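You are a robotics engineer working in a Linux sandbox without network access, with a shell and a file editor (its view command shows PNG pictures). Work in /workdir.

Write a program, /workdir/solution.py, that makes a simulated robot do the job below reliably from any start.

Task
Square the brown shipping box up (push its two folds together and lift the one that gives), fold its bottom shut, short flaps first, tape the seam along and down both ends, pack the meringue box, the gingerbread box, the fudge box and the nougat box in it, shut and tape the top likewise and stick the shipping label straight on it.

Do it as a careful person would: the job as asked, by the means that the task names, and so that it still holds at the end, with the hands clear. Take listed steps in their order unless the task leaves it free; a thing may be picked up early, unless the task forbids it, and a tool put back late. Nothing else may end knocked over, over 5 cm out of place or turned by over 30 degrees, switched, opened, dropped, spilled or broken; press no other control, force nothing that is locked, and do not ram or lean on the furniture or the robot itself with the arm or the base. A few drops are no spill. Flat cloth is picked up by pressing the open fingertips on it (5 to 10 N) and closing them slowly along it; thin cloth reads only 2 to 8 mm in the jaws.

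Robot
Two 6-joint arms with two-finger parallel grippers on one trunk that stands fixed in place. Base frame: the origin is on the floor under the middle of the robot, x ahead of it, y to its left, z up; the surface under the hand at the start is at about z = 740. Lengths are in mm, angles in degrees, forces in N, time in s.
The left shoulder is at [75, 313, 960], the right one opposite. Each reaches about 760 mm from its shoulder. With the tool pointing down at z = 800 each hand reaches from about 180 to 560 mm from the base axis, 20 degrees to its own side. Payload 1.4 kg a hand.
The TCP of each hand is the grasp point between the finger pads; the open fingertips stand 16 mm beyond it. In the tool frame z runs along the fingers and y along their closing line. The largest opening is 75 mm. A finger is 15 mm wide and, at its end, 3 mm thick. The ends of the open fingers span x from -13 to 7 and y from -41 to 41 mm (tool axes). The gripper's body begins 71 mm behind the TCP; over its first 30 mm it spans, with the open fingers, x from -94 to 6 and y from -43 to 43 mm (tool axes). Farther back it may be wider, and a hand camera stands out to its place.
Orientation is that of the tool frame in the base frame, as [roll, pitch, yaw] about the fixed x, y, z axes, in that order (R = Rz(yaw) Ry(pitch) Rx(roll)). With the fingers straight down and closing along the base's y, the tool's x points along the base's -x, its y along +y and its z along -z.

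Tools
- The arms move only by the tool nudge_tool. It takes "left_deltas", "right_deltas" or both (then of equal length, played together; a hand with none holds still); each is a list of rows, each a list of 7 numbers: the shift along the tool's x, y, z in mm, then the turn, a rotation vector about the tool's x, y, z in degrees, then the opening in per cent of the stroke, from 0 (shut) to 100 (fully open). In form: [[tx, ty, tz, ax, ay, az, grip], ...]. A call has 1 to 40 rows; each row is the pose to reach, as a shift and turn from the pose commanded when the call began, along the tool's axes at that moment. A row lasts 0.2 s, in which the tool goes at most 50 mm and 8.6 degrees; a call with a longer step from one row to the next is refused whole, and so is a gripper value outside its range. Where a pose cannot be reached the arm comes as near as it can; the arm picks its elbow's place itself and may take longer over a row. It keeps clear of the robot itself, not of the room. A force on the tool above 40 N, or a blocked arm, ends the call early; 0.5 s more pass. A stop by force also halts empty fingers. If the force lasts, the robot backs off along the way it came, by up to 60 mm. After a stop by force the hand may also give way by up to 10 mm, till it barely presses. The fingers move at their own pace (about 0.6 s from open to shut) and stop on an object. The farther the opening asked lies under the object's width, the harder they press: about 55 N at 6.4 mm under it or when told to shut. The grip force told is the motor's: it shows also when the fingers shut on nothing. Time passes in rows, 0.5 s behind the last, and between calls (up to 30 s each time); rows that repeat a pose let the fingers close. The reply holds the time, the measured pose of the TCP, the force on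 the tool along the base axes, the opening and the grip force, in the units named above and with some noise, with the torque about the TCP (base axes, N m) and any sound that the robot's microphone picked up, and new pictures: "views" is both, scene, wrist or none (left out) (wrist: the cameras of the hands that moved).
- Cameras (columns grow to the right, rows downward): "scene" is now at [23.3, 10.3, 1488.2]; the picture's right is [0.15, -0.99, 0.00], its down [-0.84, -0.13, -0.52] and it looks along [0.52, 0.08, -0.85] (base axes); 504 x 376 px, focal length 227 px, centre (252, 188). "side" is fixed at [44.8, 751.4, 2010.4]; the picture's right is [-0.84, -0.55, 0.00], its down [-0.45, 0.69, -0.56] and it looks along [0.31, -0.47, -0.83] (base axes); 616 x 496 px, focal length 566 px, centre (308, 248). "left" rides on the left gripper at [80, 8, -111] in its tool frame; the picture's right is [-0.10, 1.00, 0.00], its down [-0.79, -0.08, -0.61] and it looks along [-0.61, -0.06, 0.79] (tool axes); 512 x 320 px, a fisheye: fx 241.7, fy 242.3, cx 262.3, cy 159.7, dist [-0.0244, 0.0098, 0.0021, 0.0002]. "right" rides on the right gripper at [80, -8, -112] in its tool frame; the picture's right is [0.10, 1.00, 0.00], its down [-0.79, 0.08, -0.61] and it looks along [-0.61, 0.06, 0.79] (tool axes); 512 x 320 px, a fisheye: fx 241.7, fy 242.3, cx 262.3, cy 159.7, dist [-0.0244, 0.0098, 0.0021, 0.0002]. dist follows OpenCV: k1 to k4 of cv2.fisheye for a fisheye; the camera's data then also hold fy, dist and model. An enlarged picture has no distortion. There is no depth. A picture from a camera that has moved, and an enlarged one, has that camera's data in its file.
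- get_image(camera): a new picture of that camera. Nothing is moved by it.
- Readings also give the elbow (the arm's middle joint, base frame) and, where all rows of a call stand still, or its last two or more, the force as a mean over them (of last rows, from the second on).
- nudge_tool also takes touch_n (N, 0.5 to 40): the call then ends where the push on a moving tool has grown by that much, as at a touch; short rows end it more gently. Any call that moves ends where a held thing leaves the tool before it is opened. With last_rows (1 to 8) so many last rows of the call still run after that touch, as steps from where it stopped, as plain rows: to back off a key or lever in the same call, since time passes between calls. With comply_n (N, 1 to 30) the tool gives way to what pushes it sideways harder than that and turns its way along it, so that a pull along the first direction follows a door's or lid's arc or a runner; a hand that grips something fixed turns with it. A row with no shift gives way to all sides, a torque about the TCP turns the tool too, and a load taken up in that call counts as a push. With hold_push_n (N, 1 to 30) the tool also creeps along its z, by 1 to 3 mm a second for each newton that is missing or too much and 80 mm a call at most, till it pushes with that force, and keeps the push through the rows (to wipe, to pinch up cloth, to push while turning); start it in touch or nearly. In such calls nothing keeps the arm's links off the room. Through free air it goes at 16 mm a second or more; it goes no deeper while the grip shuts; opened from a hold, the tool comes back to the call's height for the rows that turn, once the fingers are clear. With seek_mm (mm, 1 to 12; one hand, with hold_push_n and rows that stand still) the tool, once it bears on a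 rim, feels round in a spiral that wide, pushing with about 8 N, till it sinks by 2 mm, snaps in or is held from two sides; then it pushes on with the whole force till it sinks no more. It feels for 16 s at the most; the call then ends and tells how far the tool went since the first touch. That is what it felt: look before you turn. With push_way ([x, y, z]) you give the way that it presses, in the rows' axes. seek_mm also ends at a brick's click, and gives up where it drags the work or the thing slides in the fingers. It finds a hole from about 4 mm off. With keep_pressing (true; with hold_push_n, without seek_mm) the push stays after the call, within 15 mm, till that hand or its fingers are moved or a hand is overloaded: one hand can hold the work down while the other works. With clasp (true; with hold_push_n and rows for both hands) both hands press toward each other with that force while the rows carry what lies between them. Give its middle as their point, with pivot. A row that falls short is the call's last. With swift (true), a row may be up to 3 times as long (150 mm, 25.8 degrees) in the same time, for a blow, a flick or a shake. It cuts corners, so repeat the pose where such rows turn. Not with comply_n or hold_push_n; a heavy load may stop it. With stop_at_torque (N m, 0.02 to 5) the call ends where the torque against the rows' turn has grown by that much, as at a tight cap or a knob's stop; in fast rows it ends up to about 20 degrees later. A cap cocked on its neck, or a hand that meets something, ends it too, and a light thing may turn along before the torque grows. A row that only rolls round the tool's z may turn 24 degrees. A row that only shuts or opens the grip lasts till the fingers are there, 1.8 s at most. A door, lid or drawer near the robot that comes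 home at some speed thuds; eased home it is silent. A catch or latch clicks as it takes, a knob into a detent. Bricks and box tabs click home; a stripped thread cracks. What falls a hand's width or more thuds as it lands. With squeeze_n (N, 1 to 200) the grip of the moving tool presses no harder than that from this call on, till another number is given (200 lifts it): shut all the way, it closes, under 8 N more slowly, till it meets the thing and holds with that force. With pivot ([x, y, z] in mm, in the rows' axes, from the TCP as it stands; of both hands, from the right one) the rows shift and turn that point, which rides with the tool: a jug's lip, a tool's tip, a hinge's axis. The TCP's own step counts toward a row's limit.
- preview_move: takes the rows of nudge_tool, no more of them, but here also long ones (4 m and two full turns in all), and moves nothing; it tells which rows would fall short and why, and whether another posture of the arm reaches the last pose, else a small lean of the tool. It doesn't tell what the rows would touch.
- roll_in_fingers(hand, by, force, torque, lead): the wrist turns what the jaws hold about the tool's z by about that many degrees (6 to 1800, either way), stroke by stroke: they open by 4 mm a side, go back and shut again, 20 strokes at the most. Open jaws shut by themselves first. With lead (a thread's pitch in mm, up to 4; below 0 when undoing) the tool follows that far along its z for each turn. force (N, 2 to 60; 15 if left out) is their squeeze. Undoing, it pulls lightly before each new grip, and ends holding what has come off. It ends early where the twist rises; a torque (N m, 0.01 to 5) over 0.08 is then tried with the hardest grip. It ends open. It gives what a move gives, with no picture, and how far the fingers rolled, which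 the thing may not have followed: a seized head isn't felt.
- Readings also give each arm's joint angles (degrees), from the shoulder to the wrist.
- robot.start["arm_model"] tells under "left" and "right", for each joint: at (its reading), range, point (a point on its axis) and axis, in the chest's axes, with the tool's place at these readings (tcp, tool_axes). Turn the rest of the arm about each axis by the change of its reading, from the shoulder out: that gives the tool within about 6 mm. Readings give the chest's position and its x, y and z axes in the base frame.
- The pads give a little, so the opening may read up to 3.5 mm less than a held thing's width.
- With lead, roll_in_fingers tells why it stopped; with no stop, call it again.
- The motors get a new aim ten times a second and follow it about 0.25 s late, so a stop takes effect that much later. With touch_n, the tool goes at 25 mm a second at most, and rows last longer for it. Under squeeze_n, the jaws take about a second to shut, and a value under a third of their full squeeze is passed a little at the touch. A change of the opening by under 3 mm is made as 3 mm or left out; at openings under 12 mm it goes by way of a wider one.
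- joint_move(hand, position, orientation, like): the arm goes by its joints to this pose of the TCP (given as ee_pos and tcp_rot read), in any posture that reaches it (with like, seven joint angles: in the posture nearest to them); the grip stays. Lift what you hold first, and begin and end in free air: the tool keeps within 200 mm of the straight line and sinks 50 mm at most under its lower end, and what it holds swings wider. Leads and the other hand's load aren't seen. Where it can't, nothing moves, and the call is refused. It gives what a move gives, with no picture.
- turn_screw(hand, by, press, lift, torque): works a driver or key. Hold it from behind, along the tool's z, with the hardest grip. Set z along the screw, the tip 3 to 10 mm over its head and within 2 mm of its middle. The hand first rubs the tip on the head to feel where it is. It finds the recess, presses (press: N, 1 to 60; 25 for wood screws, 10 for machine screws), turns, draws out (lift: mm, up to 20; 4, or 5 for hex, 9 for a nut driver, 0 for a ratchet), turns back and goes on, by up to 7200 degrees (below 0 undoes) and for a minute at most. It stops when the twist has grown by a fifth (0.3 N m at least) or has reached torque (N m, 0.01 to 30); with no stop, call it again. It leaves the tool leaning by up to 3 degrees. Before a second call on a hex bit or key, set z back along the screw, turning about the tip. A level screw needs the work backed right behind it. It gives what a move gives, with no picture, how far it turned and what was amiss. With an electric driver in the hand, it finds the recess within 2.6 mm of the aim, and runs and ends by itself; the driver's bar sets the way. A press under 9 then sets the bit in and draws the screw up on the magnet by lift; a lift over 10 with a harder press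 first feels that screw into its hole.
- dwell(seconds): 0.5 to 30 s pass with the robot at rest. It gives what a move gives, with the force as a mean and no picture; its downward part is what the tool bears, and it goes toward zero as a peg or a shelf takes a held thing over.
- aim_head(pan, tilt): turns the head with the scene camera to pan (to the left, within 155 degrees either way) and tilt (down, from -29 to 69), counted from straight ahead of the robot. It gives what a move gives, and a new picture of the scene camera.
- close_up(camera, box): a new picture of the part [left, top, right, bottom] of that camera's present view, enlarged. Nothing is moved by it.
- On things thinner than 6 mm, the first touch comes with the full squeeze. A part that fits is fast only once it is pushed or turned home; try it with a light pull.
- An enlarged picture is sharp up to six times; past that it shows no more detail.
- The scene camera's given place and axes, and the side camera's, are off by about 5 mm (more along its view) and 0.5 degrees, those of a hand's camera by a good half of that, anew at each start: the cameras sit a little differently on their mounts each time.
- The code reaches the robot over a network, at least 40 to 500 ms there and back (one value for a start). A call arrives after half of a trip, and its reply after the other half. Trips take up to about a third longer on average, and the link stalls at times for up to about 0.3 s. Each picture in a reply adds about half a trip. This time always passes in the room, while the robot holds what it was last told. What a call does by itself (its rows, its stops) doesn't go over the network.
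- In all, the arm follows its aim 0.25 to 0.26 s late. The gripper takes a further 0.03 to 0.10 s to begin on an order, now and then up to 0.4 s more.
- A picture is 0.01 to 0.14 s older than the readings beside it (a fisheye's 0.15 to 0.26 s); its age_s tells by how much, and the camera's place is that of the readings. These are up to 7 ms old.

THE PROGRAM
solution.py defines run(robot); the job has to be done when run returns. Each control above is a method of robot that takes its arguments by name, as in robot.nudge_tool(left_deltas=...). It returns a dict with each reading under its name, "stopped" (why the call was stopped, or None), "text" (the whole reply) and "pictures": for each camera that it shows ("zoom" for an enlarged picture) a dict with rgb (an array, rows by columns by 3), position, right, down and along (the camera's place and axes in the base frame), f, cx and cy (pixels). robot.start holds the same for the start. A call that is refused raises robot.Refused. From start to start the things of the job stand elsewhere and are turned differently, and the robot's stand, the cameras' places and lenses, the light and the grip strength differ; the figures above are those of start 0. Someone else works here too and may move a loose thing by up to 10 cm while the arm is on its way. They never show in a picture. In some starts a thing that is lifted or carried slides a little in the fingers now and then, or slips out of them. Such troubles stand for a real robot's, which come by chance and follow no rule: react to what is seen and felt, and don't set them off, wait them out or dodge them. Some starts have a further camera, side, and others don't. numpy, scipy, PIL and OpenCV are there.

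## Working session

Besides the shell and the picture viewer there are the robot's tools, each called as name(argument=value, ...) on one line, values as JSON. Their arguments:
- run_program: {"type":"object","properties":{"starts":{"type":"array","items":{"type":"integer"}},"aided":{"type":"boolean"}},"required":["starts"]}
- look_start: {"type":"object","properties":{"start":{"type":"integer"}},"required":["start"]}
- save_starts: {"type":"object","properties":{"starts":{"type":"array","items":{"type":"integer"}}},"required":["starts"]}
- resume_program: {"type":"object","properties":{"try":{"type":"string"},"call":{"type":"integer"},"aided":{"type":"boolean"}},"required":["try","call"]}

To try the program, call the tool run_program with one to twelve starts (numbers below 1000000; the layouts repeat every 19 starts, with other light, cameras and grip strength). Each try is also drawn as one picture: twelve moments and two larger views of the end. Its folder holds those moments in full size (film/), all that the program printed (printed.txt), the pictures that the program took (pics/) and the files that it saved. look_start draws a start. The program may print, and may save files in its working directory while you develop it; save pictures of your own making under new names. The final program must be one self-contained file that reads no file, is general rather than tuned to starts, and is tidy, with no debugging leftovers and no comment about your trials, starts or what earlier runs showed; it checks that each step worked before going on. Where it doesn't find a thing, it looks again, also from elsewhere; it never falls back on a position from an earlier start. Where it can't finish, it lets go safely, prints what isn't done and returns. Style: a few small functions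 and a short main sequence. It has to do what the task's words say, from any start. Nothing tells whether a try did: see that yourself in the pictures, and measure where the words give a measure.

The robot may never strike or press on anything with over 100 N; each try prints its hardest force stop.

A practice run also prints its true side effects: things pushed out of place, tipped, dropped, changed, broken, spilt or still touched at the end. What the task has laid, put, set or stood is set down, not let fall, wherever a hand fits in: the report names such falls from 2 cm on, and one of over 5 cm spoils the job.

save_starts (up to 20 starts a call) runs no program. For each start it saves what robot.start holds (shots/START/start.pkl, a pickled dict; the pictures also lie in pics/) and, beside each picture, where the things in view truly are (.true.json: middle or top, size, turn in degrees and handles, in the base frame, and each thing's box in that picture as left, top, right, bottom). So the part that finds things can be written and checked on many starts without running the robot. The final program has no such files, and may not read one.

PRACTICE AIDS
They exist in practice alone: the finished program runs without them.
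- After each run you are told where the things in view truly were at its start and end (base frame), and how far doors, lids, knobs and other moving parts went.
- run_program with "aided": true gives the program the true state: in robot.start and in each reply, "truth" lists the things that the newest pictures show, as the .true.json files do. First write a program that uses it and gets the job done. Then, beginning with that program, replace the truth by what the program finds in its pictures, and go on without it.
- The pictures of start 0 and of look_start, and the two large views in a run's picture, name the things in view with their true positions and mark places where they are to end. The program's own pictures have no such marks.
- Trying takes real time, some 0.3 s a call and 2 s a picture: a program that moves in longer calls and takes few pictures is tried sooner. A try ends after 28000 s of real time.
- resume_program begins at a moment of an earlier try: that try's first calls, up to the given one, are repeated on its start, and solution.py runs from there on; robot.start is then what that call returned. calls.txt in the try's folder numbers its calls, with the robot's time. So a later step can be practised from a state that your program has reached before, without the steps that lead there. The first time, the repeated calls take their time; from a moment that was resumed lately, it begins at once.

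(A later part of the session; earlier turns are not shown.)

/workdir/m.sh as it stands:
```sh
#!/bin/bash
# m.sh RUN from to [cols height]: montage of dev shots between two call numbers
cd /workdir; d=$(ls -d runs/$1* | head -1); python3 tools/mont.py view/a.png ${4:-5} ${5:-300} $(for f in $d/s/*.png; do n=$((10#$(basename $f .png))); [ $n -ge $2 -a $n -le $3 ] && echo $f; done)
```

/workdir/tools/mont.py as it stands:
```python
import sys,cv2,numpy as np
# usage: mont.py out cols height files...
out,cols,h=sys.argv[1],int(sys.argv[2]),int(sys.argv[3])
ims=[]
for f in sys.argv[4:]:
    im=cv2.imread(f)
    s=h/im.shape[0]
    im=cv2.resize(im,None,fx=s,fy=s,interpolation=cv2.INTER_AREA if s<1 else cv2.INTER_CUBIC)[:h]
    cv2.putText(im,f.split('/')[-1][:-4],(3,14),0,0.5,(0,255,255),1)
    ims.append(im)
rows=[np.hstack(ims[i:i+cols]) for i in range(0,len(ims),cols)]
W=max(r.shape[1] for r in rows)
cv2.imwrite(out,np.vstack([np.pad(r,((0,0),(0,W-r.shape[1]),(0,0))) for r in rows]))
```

```bash
cd /workdir; for s in 1 2 15; do echo "### $s"; sed -n '/== 3/,/== 4/p' runs/086_start$s/log.txt | cut -c1-170 | head -${N:-48}; done; grep -h -E "^cal|camera z" runs/086*/log.txt; ./m.sh 086_start15 0 440 6 240
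```

```text
### 1
== 3 square_up call 80 t=150 14:02
search 3 [464.5  95.1 740. ] -0.2 0.5
easiest 0 ['left', -68, 87] 0.0
confirm shipping box [-0.4  0.7  0. ] 0.2 0.53
feel 14.0 [-68.2  14.1  10.5]
feel 30.0 [-64.3  28.2  10.8]
feel 33.235430434085686 [-64.1  31.7   5.1]
#113 lifted! | bw=178 lw=2 rw=2 | in [434.0, 184.0, 824.0] -90.0 | tips [399.3 133.8 842.2] [ 245.1 -497.2  999.7]
prised at 110
search 3 [463.5  98.9 740. ] -0.8 0.49
easiest 1 [10, 85] 0.3
easiest 0 [-15, 85, 22] 0.0
confirm shipping box [ 0.3 -0.2  0. ] 0.1 0.5
#128 squeeze! | bw=178 lw=2 rw=2 | in [435.0, 191.0, 824.0] -91.0 | tips [477.6 294.2 738.5] [448.2 -64.6 755.4]
search 4 [460.5  71.5 740. ] -1.6 0.47
MISS square_up the folds don't give
#132 miss! | bw=178 lw=2 rw=2 | in [432.0, 157.0, 824.0] -91.0 | tips [473.9 262.1 740.7] [446.7 -62.4 802.9]
search 3 [460.2  64.7 740. ] -1.7 0.49
easiest 0 ['left', -68, 87] 0.0
confirm shipping box [0.7 0.6 0. ] 0.2 0.53
feel 14.0 [-69.2  14.8  10.1]
feel 30.0 [-64.9  29.4  10.7]
feel 32.42662500236234 [-61.7  28.1  11.2]
feel 31.17015607459856 [-62.8  26.7  10.6]
feel 38.051339207364215 [-64.6  35.4  11. ]
feel 29.09574241275194 [-69.4  29.8   9.6]
feel 31.45531206242994 [-66.6  29.6  10.5]
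feel 30.40204557439807 [-67.4  28.7  10.6]
feel 37.617181815660366 [-62.7  34.9  10.9]
feel 26.369389502413732 [-67.   25.9  10. ]
MISS square_up the fingers find no slot in the flat box
#211 miss! | bw=178 lw=2 rw=2 | in [433.0, 153.0, 823.0] -92.0 | tips [389.9  94.7 753.4] [ 250.  -500.7  999.3]
search 3 [459.9  66.8 740. ] -2.3 0.48
easiest 0 ['left', -68, 87] 0.0
confirm shipping box [0.8 0.7 0. ] 0.1 0.52
feel 14.0 [-67.6  13.6  10.7]
feel 30.0 [-62.4  28.5  11.2]
feel 33.07011120926009 [-62.1  29.4   8.7]
feel 30.861648798698244 [-67.9  30.4   2.8]
#254 lifted! | bbf=-6 bw=156 lbf=-5 lw=24 rw=24 | in [422.0, 147.0, 859.0] -90.0 | tips [389.  111.8 830.1] [ 249.6 -500.9 1000.2]
prised at 180
search 11 [416.2  49.7 740. ] -6.0 0.11
search 7 [408.3 270.2 740. ] 0.1 0.28
MISS square_up the lying box can't be made out
#276 miss! | bbf=-7 bw=152 lbf=-7 lw=28 rw=28 | in [255.0, 515.0, 1014.0] -47.0 | tips [251.  476.2 995.4] [ 249.2 -500.6 1000.2]
search 84 [455.8  87.2 740. ] 0.7 0.13
search 3 [304.2 142.6 740. ] -0.0 0.27
MISS square_up the lying box can't be made out
### 2
== 3 square_up call 80 t=149 14:02
search 3 [360.5  54.4 740. ] 6.2 0.48
easiest 0 ['left', -68, 87] 0.0
confirm shipping box [0.5 0.6 0. ] 0.0 0.52
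feel 14.0 [-68.5  15.3  13.6]
feel 30.0 [-67.6  28.3  13.9]
feel 33.197860598716204 [-65.1  30.5   6.4]
#109 lifted! | bbf=-5 bw=157 lbf=-4 lw=23 rw=23 | in [306.0, 118.0, 865.0] -81.0 | tips [291.   84.4 841. ] [ 254.3 -488.1  999.1]
prised at 180
search 7 [320.   71.8 740. ] 0.0 0.27
search 3 [315.3 255.1 740. ] 0.1 0.34
MISS square_up the lying box can't be made out
#131 miss! |  | in [483.0, 1337.0, -58.0] 10.0 | tips [ 258.1  476.9 1001.2] [ 253.1 -488.   999.6]
search 10 [318.9  83.5 740. ] -0.2 0.26
search 3 [314.8 264.4 740. ] -0.1 0.33
MISS square_up the lying box can't be made out
#134 miss! |  | in [483.0, 1337.0, -58.0] 10.0 | tips [ 258.1  476.9 1001.2] [ 253.1 -488.   999.6]
search 10 [319.1  79.6 740. ] -0.4 0.26
search 3 [315.  254.6 740. ] -0.0 0.33
MISS square_up the lying box can't be made out
#137 miss! |  | in [483.0, 1337.0, -58.0] 10.0 | tips [ 258.1  476.9 1001.2] [ 253.1 -488.   999.6]
search 10 [319.2  82.3 740. ] -0.4 0.26
search 3 [314.9 254.6 740. ] -0.0 0.33
MISS square_up the lying box can't be made out
== None withdraw call 139 t=261 14:04
#140 miss! |  | in [483.0, 1337.0, -58.0] 10.0 | tips [ 258.1  476.9 1001.2] [ 253.1 -488.   999.6]
### 15
== 3 square_up call 80 t=125 14:01
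search 3 [424.2  57.8 740. ] -0.4 0.48
easiest 0 ['left', -68, 87] 0.0
confirm shipping box [0.5 0.7 0. ] 0.1 0.51
feel 14.0 [-69.   15.4  12.8]
feel 30.0 [-65.4  28.8   6.3]
#103 lifted! | bbf=-6 bw=154 lbf=-6 lw=26 rw=26 | in [377.0, 120.0, 858.0] -88.0 | tips [354.1  94.7 839.7] [ 256.6 -482.2  997.2]
prised at 170
search 3 [435.   72.8 740. ] 0.1 0.49
easiest 10 [-38, 70] 3.3
easiest 0 [-15, 85, 22] 0.0
confirm shipping box [0.6 0.4 0. ] 0.0 0.49
#130 squeeze! | bw=175 lw=5 rw=5 | in [394.0, 151.0, 823.0] -90.0 | tips [393.9 270.6 742. ] [418.3 -92.  750.9]
search 25 [431.5  59.3 740. ] -1.1 0.39
STOP stopped in row 4 (left hand): the force on the tool passed its limit at 40 N (the readings are from after the stop); the commanded pose is now the measured one []
MISS square_up stopped in row 4 (left hand): the force on the tool passed its limit at 40 N (the readings are from after the stop); the commanded pose is now the measured
#139 miss! | bw=131 lw=49 rw=49 | in [397.0, 80.0, 834.0] -90.0 | tips [393.7 191.3 743.1] [ 422.7 -104.3  880. ]
UNREACH 1 right 0 [17.6 35.5 46.4 89.1 74.7 19.5]
UNREACH 2 right 0 [17.6 37.6 40.1 93.4 74.7 19.5]
search 10 [434.2  17.4 740. ] 5.5 0.3
search 3 [441.9   9.  740. ] 6.3 0.36
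easiest 0 ['left', -68, 87] 0.0
confirm shipping box [-2.4 -3.4  0. ] 0.8 0.43
feel 14.0 [-68.1  13.4  13.2]
feel 30.0 [-62.3  26.7  13.9]
feel 34.325838021017596 [-65.   32.   12.7]
feel 30.351723643528974 [-64.5  29.1  13.2]
feel 35.55455763403535 [-67.3  35.8  12.2]
feel 26.328861907095774 [-67.   26.4  13.1]
feel 31.083466960963367 [-64.4  28.1  13.5]
feel 31.10467959839992 [-63.3  26.5  13.5]
feel 39.86598387718841 [-64.1  36.6  13. ]
feel 27.475587872676417 [-67.8  28.1  13.5]
MISS square_up the fingers find no slot in the flat box
#219 miss! | bw=178 lw=2 rw=2 | in [385.0, 80.0, 823.0] -86.0 | tips [368.8  30.6 755.6] [ 255.6 -482.1  996.5]
search 3 [430.3  11.5 740. ] 3.5 0.47
easiest 0 ['left', -68, 87] 0.0
confirm shipping box [0.4 0.8 0. ] 0.2 0.51
feel 14.0 [-68.7  14.9  12.5]
feel 30.0 [-65.4  28.5  13. ]
feel 33.071019813210334 [-62.6  29.3  13.4]
feel 30.98056161638137 [-63.2  29.7  13. ]
feel 35.79883081911033 [-63.5  32.2  13.3]
feel 29.040477728504797 [-66.8  28.4  12.8]
feel 32.3665720331093 [-65.7  30.3  13.5]
feel 30.850434141195347 [-65.2  27.   13.8]
feel 39.256266592612384 [-65.4  38.   13. ]
feel 25.87177079571061 [-67.   23.2  12.8]
camera z -7.666190924267767
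cal 9 0.9727662471346206 [ 0.   0.2  0.7  0.3 -1.2 -1.9 -5.  -2.3  1.3]
cal 9 1.1152937387318433 [ -0.6   0.1   0.1  -4.   -1.1   2.7 -26.1  -7.4  -1.2]
camera z -3.5626978778224156
cal 8 0.7283948992427108 [ 0.2  0.2  0.8 -0.2 -0.7 -2.7  1.2  7.2  3.7]
cal 9 0.842235175812829 [ -0.6  -0.1   0.1  -2.7  -2.    1.4 -12.3   3.   -4.5]
camera z 4.83465850910477
cal 8 0.5907319349569948 [ 0.5 -0.1  1.   0.5  0.4 -2.5  3.6 -0.6  2.1]
cal 9 0.8672104596884924 [ -0.1  -0.    0.9  -2.7   0.    5.8 -11.7  -4.7   1.6]
camera z -2.8644766126103605
cal 8 0.699067910285136 [-0.2  0.1  0.8  1.7  0.4 -1.2  2.6 -4.6  0.9]
cal 8 0.6193169425837713 [ 1.   0.2  0.6 -2.5  0.6 -1.6 -8.3 -5.5  2.6]
```

View /workdir/view/a.png

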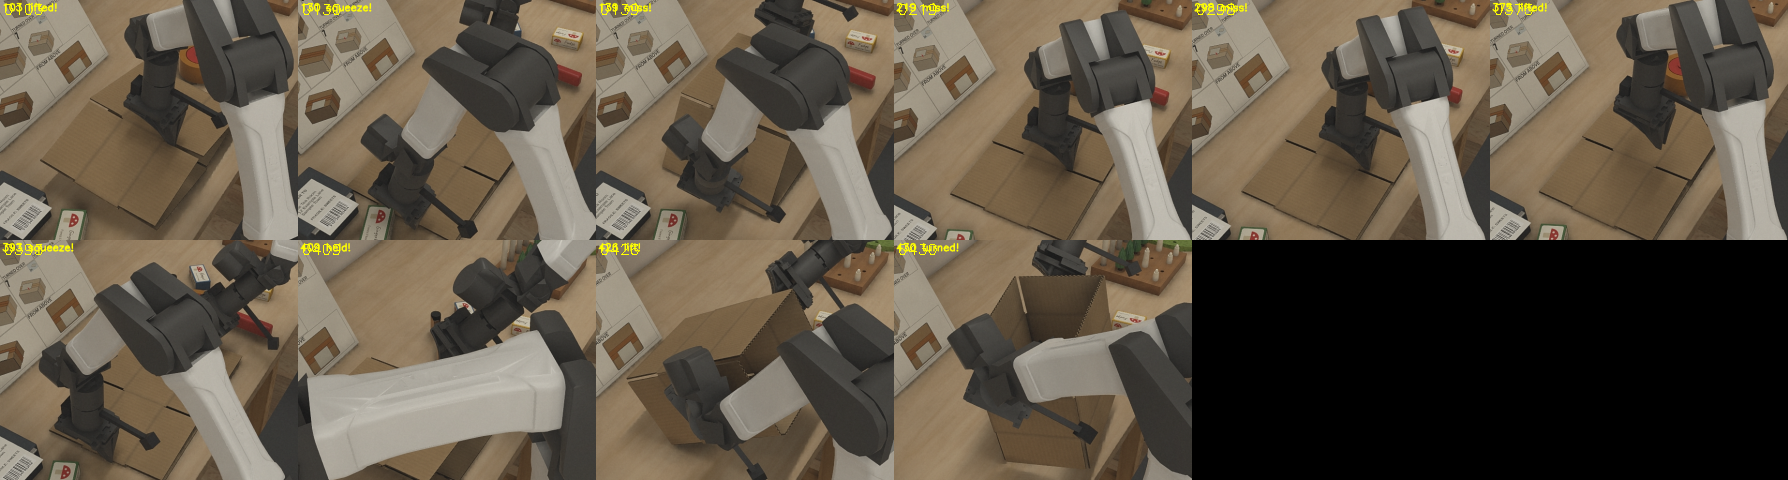

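```bash
cd /workdir; sed -n '/== 3/,$p' runs/086_start15/log.txt | grep -v -E "^feel|^easiest" | sed -n '24,400p' | cut -c1-150 | grep -v -E '^\(' | head -120; sed -n '/== 3/,$p' runs/086_start15/log.txt | grep feel | tail -10 | tr '\n' ';'
```

```text
search 3 [429.9  17.3 740. ] 1.9 0.48
confirm shipping box [0.3 0.4 0. ] 0.2 0.51
#375 lifted! | bw=174 lw=6 rw=6 | in [385.0, 96.0, 823.0] -88.0 | tips [360.7  58.4 839.3] [ 255.3 -484.1  997.9]
prised at 110
search 7 [428.3  26.  740. ] 1.7 0.48
confirm shipping box [ 0.3 -0.6  0. ] 0.0 0.5
#393 squeeze! | bw=176 lw=4 rw=4 | in [386.0, 101.0, 823.0] -88.0 | tips [405.2 218.2 740.2] [ 396.8 -141.5  752. ]
search 25 [430.4  16.7 740. ] 1.9 0.48
#409 held! | bw=45 lw=135 rw=135 | in [394.0, -37.0, 823.0] -90.0 | tips [ 261.2  489.2 1000.4] [394.3 -27.3 849.6]
search 90 [ 434.6 -102.   740. ] -0.0 0.53
== 4 stand_up call 412 t=645 14:08
search 90 [ 434.8 -103.2  740. ] -0.0 0.53
confirm shipping box [ 0.5 -0.1  0. ] 0.1 0.55
#426 lift! | bw=87 lw=93 rw=93 | in [389.0, -29.0, 902.0] -86.0 | tips [385.8  92.6 897.3] [ 404.5 -131.1  897.2]
#430 turned! | bw=87 lw=93 rw=93 | in [384.0, -20.0, 945.0] -78.0 | tips [353.6  99.4 930.1] [ 412.  -118.8  938. ]
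search 90 [399.1  -7.4 871. ] 15.1 0.44
search 94 [401.8  -5.3 871. ] 11.3 0.53
flaps (0, 0, 0, 0)
== 5 fold_short call 439 t=699 14:09
search 90 [399.   -7.4 871. ] 14.9 0.43
search 94 [401.6  -5.5 871. ] 11.5 0.52
flaps (3, 0, 0, 0)
confirm shipping box [-0.3 -0.2  0. ] 0.1 0.54
#464 held! | bw=88 lbf=135 lw=92 rbf=135 rw=92 | in [405.0, -14.0, 916.0] -78.0 | tips [382.9  59.3 876.4] [418.3 -73.  872.1]
search 90 [401.   -5.3 871. ] 12.6 0.48
search 90 [401.4  -5.5 871. ] 12.5 0.49
flaps (0, 87, 0, 78)
== 6 fold_long call 469 t=762 14:10
search 90 [401.   -5.2 871. ] 12.6 0.47
search 94 [403.4  -3.8 871. ] 8.9 0.49
flaps (0, 81, 0, 81)
confirm shipping box [-0.1  0.1  0. ] 0.2 0.48
#504 flat! | bbf=41 btf=2 bw=88 fbf=10 lbf=88 lw=92 rbf=84 rw=92 | in [371.0, 2.0, 918.0] -85.0 | tips [398.8 115.9 998.8] [441.5  -2.3 941. ]
MISS fold_long the fingers missed the flap
#516 miss! | bbf=64 btf=-2 bw=90 fbf=9 lbf=88 lw=90 rbf=88 rw=90 | in [357.0, 0.0, 916.0] -80.0 | tips [297.8  65.7 968.6] [428.6  -8.2 930.8]
search 90 [366.5   6.3 871. ] 11.7 0.44
search 90 [366.3   6.3 871. ] 11.6 0.47
flaps (0, 81, 45, 81)
#540 moved! | bbf=43 bw=90 lbf=87 lw=90 rbf=86 rw=90 | in [404.0, -14.0, 917.0] -75.0 | tips [316.9  -2.5 973.5] [ 259.3 -482.9  996.5]
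search 90 [400.8  -7.4 871. ] 14.9 0.47
search 90 [400.8  -7.5 871. ] 14.9 0.47
flaps (0, 81, 45, 81)
#550 flat! | bbf=45 bw=90 fbf=7 lbf=87 lw=90 rbf=87 rw=90 | in [324.0, -36.0, 915.0] -73.0 | tips [ 261.2  486.9 1001.3] [408.6 -19.8 927.1]
MISS fold_long the fingers missed the flap
#563 miss! | bbf=44 bw=90 lbf=86 lw=90 rbf=87 rw=90 | in [322.0, -39.0, 916.0] -75.0 | tips [308.5  60.7 960.4] [414.6 -21.8 912.9]
search 90 [388.6 -15.  871. ] 14.8 0.18
search 90 [388.7 -14.6 871. ] 14.6 0.25
flaps (72, 81, 84, 81)
search 90 [322.2 -31.5 871. ] 14.5 0.4
search 90 [319.5 -31.8 871. ] 14.8 0.47
flaps (0, 81, 45, 81)
#591 moved! | bbf=43 bw=90 ftf=5 lbf=86 lw=90 rbf=87 rw=90 | in [406.0, -15.0, 917.0] -75.0 | tips [317.5  -2.1 972.1] [ 262.9 -485.7  996.3]
search 90 [402.4  -7.7 871. ] 14.9 0.46
search 90 [402.6  -7.8 871. ] 14.8 0.46
flaps (0, 81, 45, 81)
#601 flat! | bbf=90 btf=3 bw=90 ftf=5 lbf=90 lw=90 rbf=90 rw=90 | in [413.0, -12.0, 916.0] -75.0 | tips [ 260.6  485.1 1000. ] [419.7 -14.1 919.9]
#622 moved! | bbf=52 bw=90 fbf=45 ftf=5 lbf=87 lw=90 rbf=88 rw=90 | in [442.0, -26.0, 921.0] -29.0 | tips [347.  -18.  968.1] [ 397.8  -18.3 1032.7]
route left 8 (0, 25) 17.050173936042526 106.62882713770631
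search 90 [433.7 -18.  871. ] 60.1 0.53
search 90 [434.2 -17.5 871. ] 60.3 0.53
flaps (42, 88, 51, 88)
== 7 tape call 628 t=1083 14:15
search 90 [434.1 -18.  871. ] 59.7 0.52
search 90 [434.  -17.2 871. ] 60.2 0.52
flaps (42, 88, 51, 88)
found tape gun [ 346.  -256.5  769. ] -1.8 0.79 0.83
confirm tape gun [-4.2 -7.9  0. ] 0.2 0.75
see gun right [ 1.8  3.9 -1.1] [-0.   2.2  1.8] 0.81
see gun right [-4.9  0.8  0.1] [ 0.   0.5 -5.6] 0.79
see gun left [ 0.7 -3.3 -0.3] [ 0.  -1.1 -0.5] 0.73
see gun right [ 5.2  1.  -1.5] [-0.  -0.2  3.4] 0.78
confirm shipping box [ 1.9 -0.   0. ] 0.3 0.46
#713 shut! 0.8 | bbf=90 bw=90 fbf=90 ftf=5 lbf=90 lw=90 rbf=90 | in [437.0, -24.0, 916.0] -30.0 | tips [379.4  14.8 924.3] [ 621.8 -113.5 1128.8]
  #757 heard: snap
#764 mid! | bbf=90 bw=91 fbf=90 lbf=90 lw=89 rbf=90 rw=89 | in [341.0, 30.0, 916.0] -32.0 | tips [380.6  16.7 924.6] [ 434.7   -6.4 1076.3]
  #769 heard: snap
#815 down! | bbf=52 fbf=53 ftf=4 lbf=89 lw=88 rbf=89 rw=88 | in [272.0, 143.0, 916.0] 1.0 | tips [455.9  75.3 851.8] [ 272.9   83.  1043.4]
route right 11 (0, 29) 14.020649472106555 99.14537995163207
search 90 [450.3 -15.9 871. ] 72.4 0.06
search 90 [436.9  -1.1 871. ] 84.0 0.09
flaps (90, 90, 90, 90)
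search 90 [335.1 170.3 871. ] 95.0 0.32
search 90 [319.4 168.9 871. ] 94.6 0.45
flaps (90, 90, 90, 90)
tape [  3.   2.  12.  -1.  -0.   1.  -1.  10. -22. -24. -23. -22. -23. -22.  -4.  -0.  -0.   1.  -3.  -4.   5.   2.   2.  -1.]
see gun right [5.6 0.9 6.6] [-0.  15.4 -2.8] 0.71
see gun right [-6.   2.9 -0.5] [-0.   1.1 -5. ] 0.74
see gun left [6.8 0.4 3.3] [-0.  -2.1  2.3] 0.77
see gun right [8.8 0.5 1.5] [-0.  -0.7  2.5] 0.81
UNREACH 1 right travel [32.4 66.9 13.6 14.9 29.   5.7] 36.54425365272414
confirm shipping box [-0.2  1.3  0. ] 0.5 0.44
#896 shut! 0.6 | bbf=90 bw=92 fbf=90 ftf=8 lbf=90 lw=88 rbf=90 | in [319.0, 156.0, 916.0] 5.0 | tips [254.7 162.  924.1] [ 504.3  181.7 1119. ]
UNREACH 2 right 2 [32.5 63.2 22.9  9.3 29.1  5.7]
UNREACH 3 right 2 [34.  62.5 23.3  9.4 30.6  5.9]
UNREACH 20 right 14 [33.9 64.6 13.6 17.  30.5  5.9]
#941 mid! | bbf=90 bw=92 fbf=90 ftf=7 lbf=90 lw=88 rbf=90 | in [319.0, 157.0, 916.0] 5.0 | tips [257.8 163.1 923.8] [ 301.9  180.9 1120.2]
  #985 heard: snap
#986 down! | bbf=90 bw=92 fbf=90 lbf=90 lw=88 rbf=90 rw=88 | in [315.0, 159.0, 916.0] 6.0 | tips [310.4 238.3 922. ] [  94.9  165.8 1030.8]
search 90 [318.3 167.5 871. ] 95.9 0.41
search 86 [317.5 167.2 871. ] 96.3 0.42
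flaps (90, 90, 90, 90)
tape [48. 48. 48. 48. 49. 48. 47. 46. 49. 48. 48. 47. 47. 45. 45. 44. 44. 41. 40. 40. 38. 29. 27. 26.]
== 8 put_gun call 1000 t=1686 14:27
see gun right [ 0.4 -0.5 -0.6] [0.  0.2 0.1] 0.77
see gun right [-5.   1.2 -1.7] [ 0.   0.6 -3.6] 0.77
see gun left [-8.   3.2  1.1] [ 0.  -0.7 -3.4] 0.76
see gun right [ 6.6  0.9 -0.6] [0.  0.6 3.7] 0.81
found tape gun [ 341.1 -251.8  769. ] -4.5 0.8 0.82
== 9 turn_over call 1057 t=1791 14:29
search 90 [317.9 167.3 871. ] 95.9 0.41
search 86 [316.7 167.  871. ] 96.4 0.41
flaps (90, 90, 90, 90)
confirm shipping box [-0.  -0.2  0. ] 0.0 0.4
STOP None ["left hand out of reach, approached as far as the arm can: row 4 (row 4: the arm would meet the robot's body; short by 17.0 mm and 0.0 degr
STOP None ["left hand out of reach, approached as far as the arm can: row 1 (row 1: the arm would meet the robot's body; short by 3.0 mm and 0.0 degre
STOP None ["left hand out of reach, approached as far as the arm can: row 1 (row 1: the arm would meet the robot's body; short by 7.0 mm and 0.0 degre
#1074 lift! | bbf=90 bw=92 fbf=90 ftf=5 lbf=90 lw=88 rbf=90 | in [339.0, 115.0, 926.0] 0.0 | tips [315.1 203.8 880.6] [312.9  38.  885.2]
#1078 turned! | bbf=90 bw=92 fbf=90 ftf=5 lbf=90 lw=88 rbf=90 | in [413.0, -7.0, 940.0] -22.0 | tips [402.1  91.2 920.3] [340.1 -60.9 921.5]
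search 90 [433.6  -4.9 792.5] 66.7 0.26
search 90 [433.8  -5.  792.5] 66.6 0.26
feel 25.87177079571061 [-67.   23.2  12.8];feel 14.0 [-67.8  13.3  13.1];feel 30.0 [-64.1  27.4  13.4];feel 33.793826884000424 [-64.   30.4  13.2];feel 30.883953985872527 [-69.   31.3  12.8];feel 34.53944896112229 [-62.8  30.3  13.4];feel 29.126160751576496 [-68.9  29.9  12.9];feel 31.423872387502886 [-64.7  27.5  13.4];feel 31.850370826107522 [-66.   29.2  13.6];feel 38.72918457423124 [-64.9  35.8   8.4];
```

```bash
cd /workdir; wc -l src/*
```

```text
   93 src/a_geom.py
  117 src/b_vision.py
  479 src/c_robot.py
  108 src/d_a_things.py
  109 src/d_b_box.py
  113 src/e_square.py
   63 src/f_clasp.py
  121 src/g_flaps.py
  103 src/h_gun.py
  118 src/i_tape.py
   75 src/j_pack.py
   83 src/k_label.py
   54 src/m_main.py
 1636 total
```

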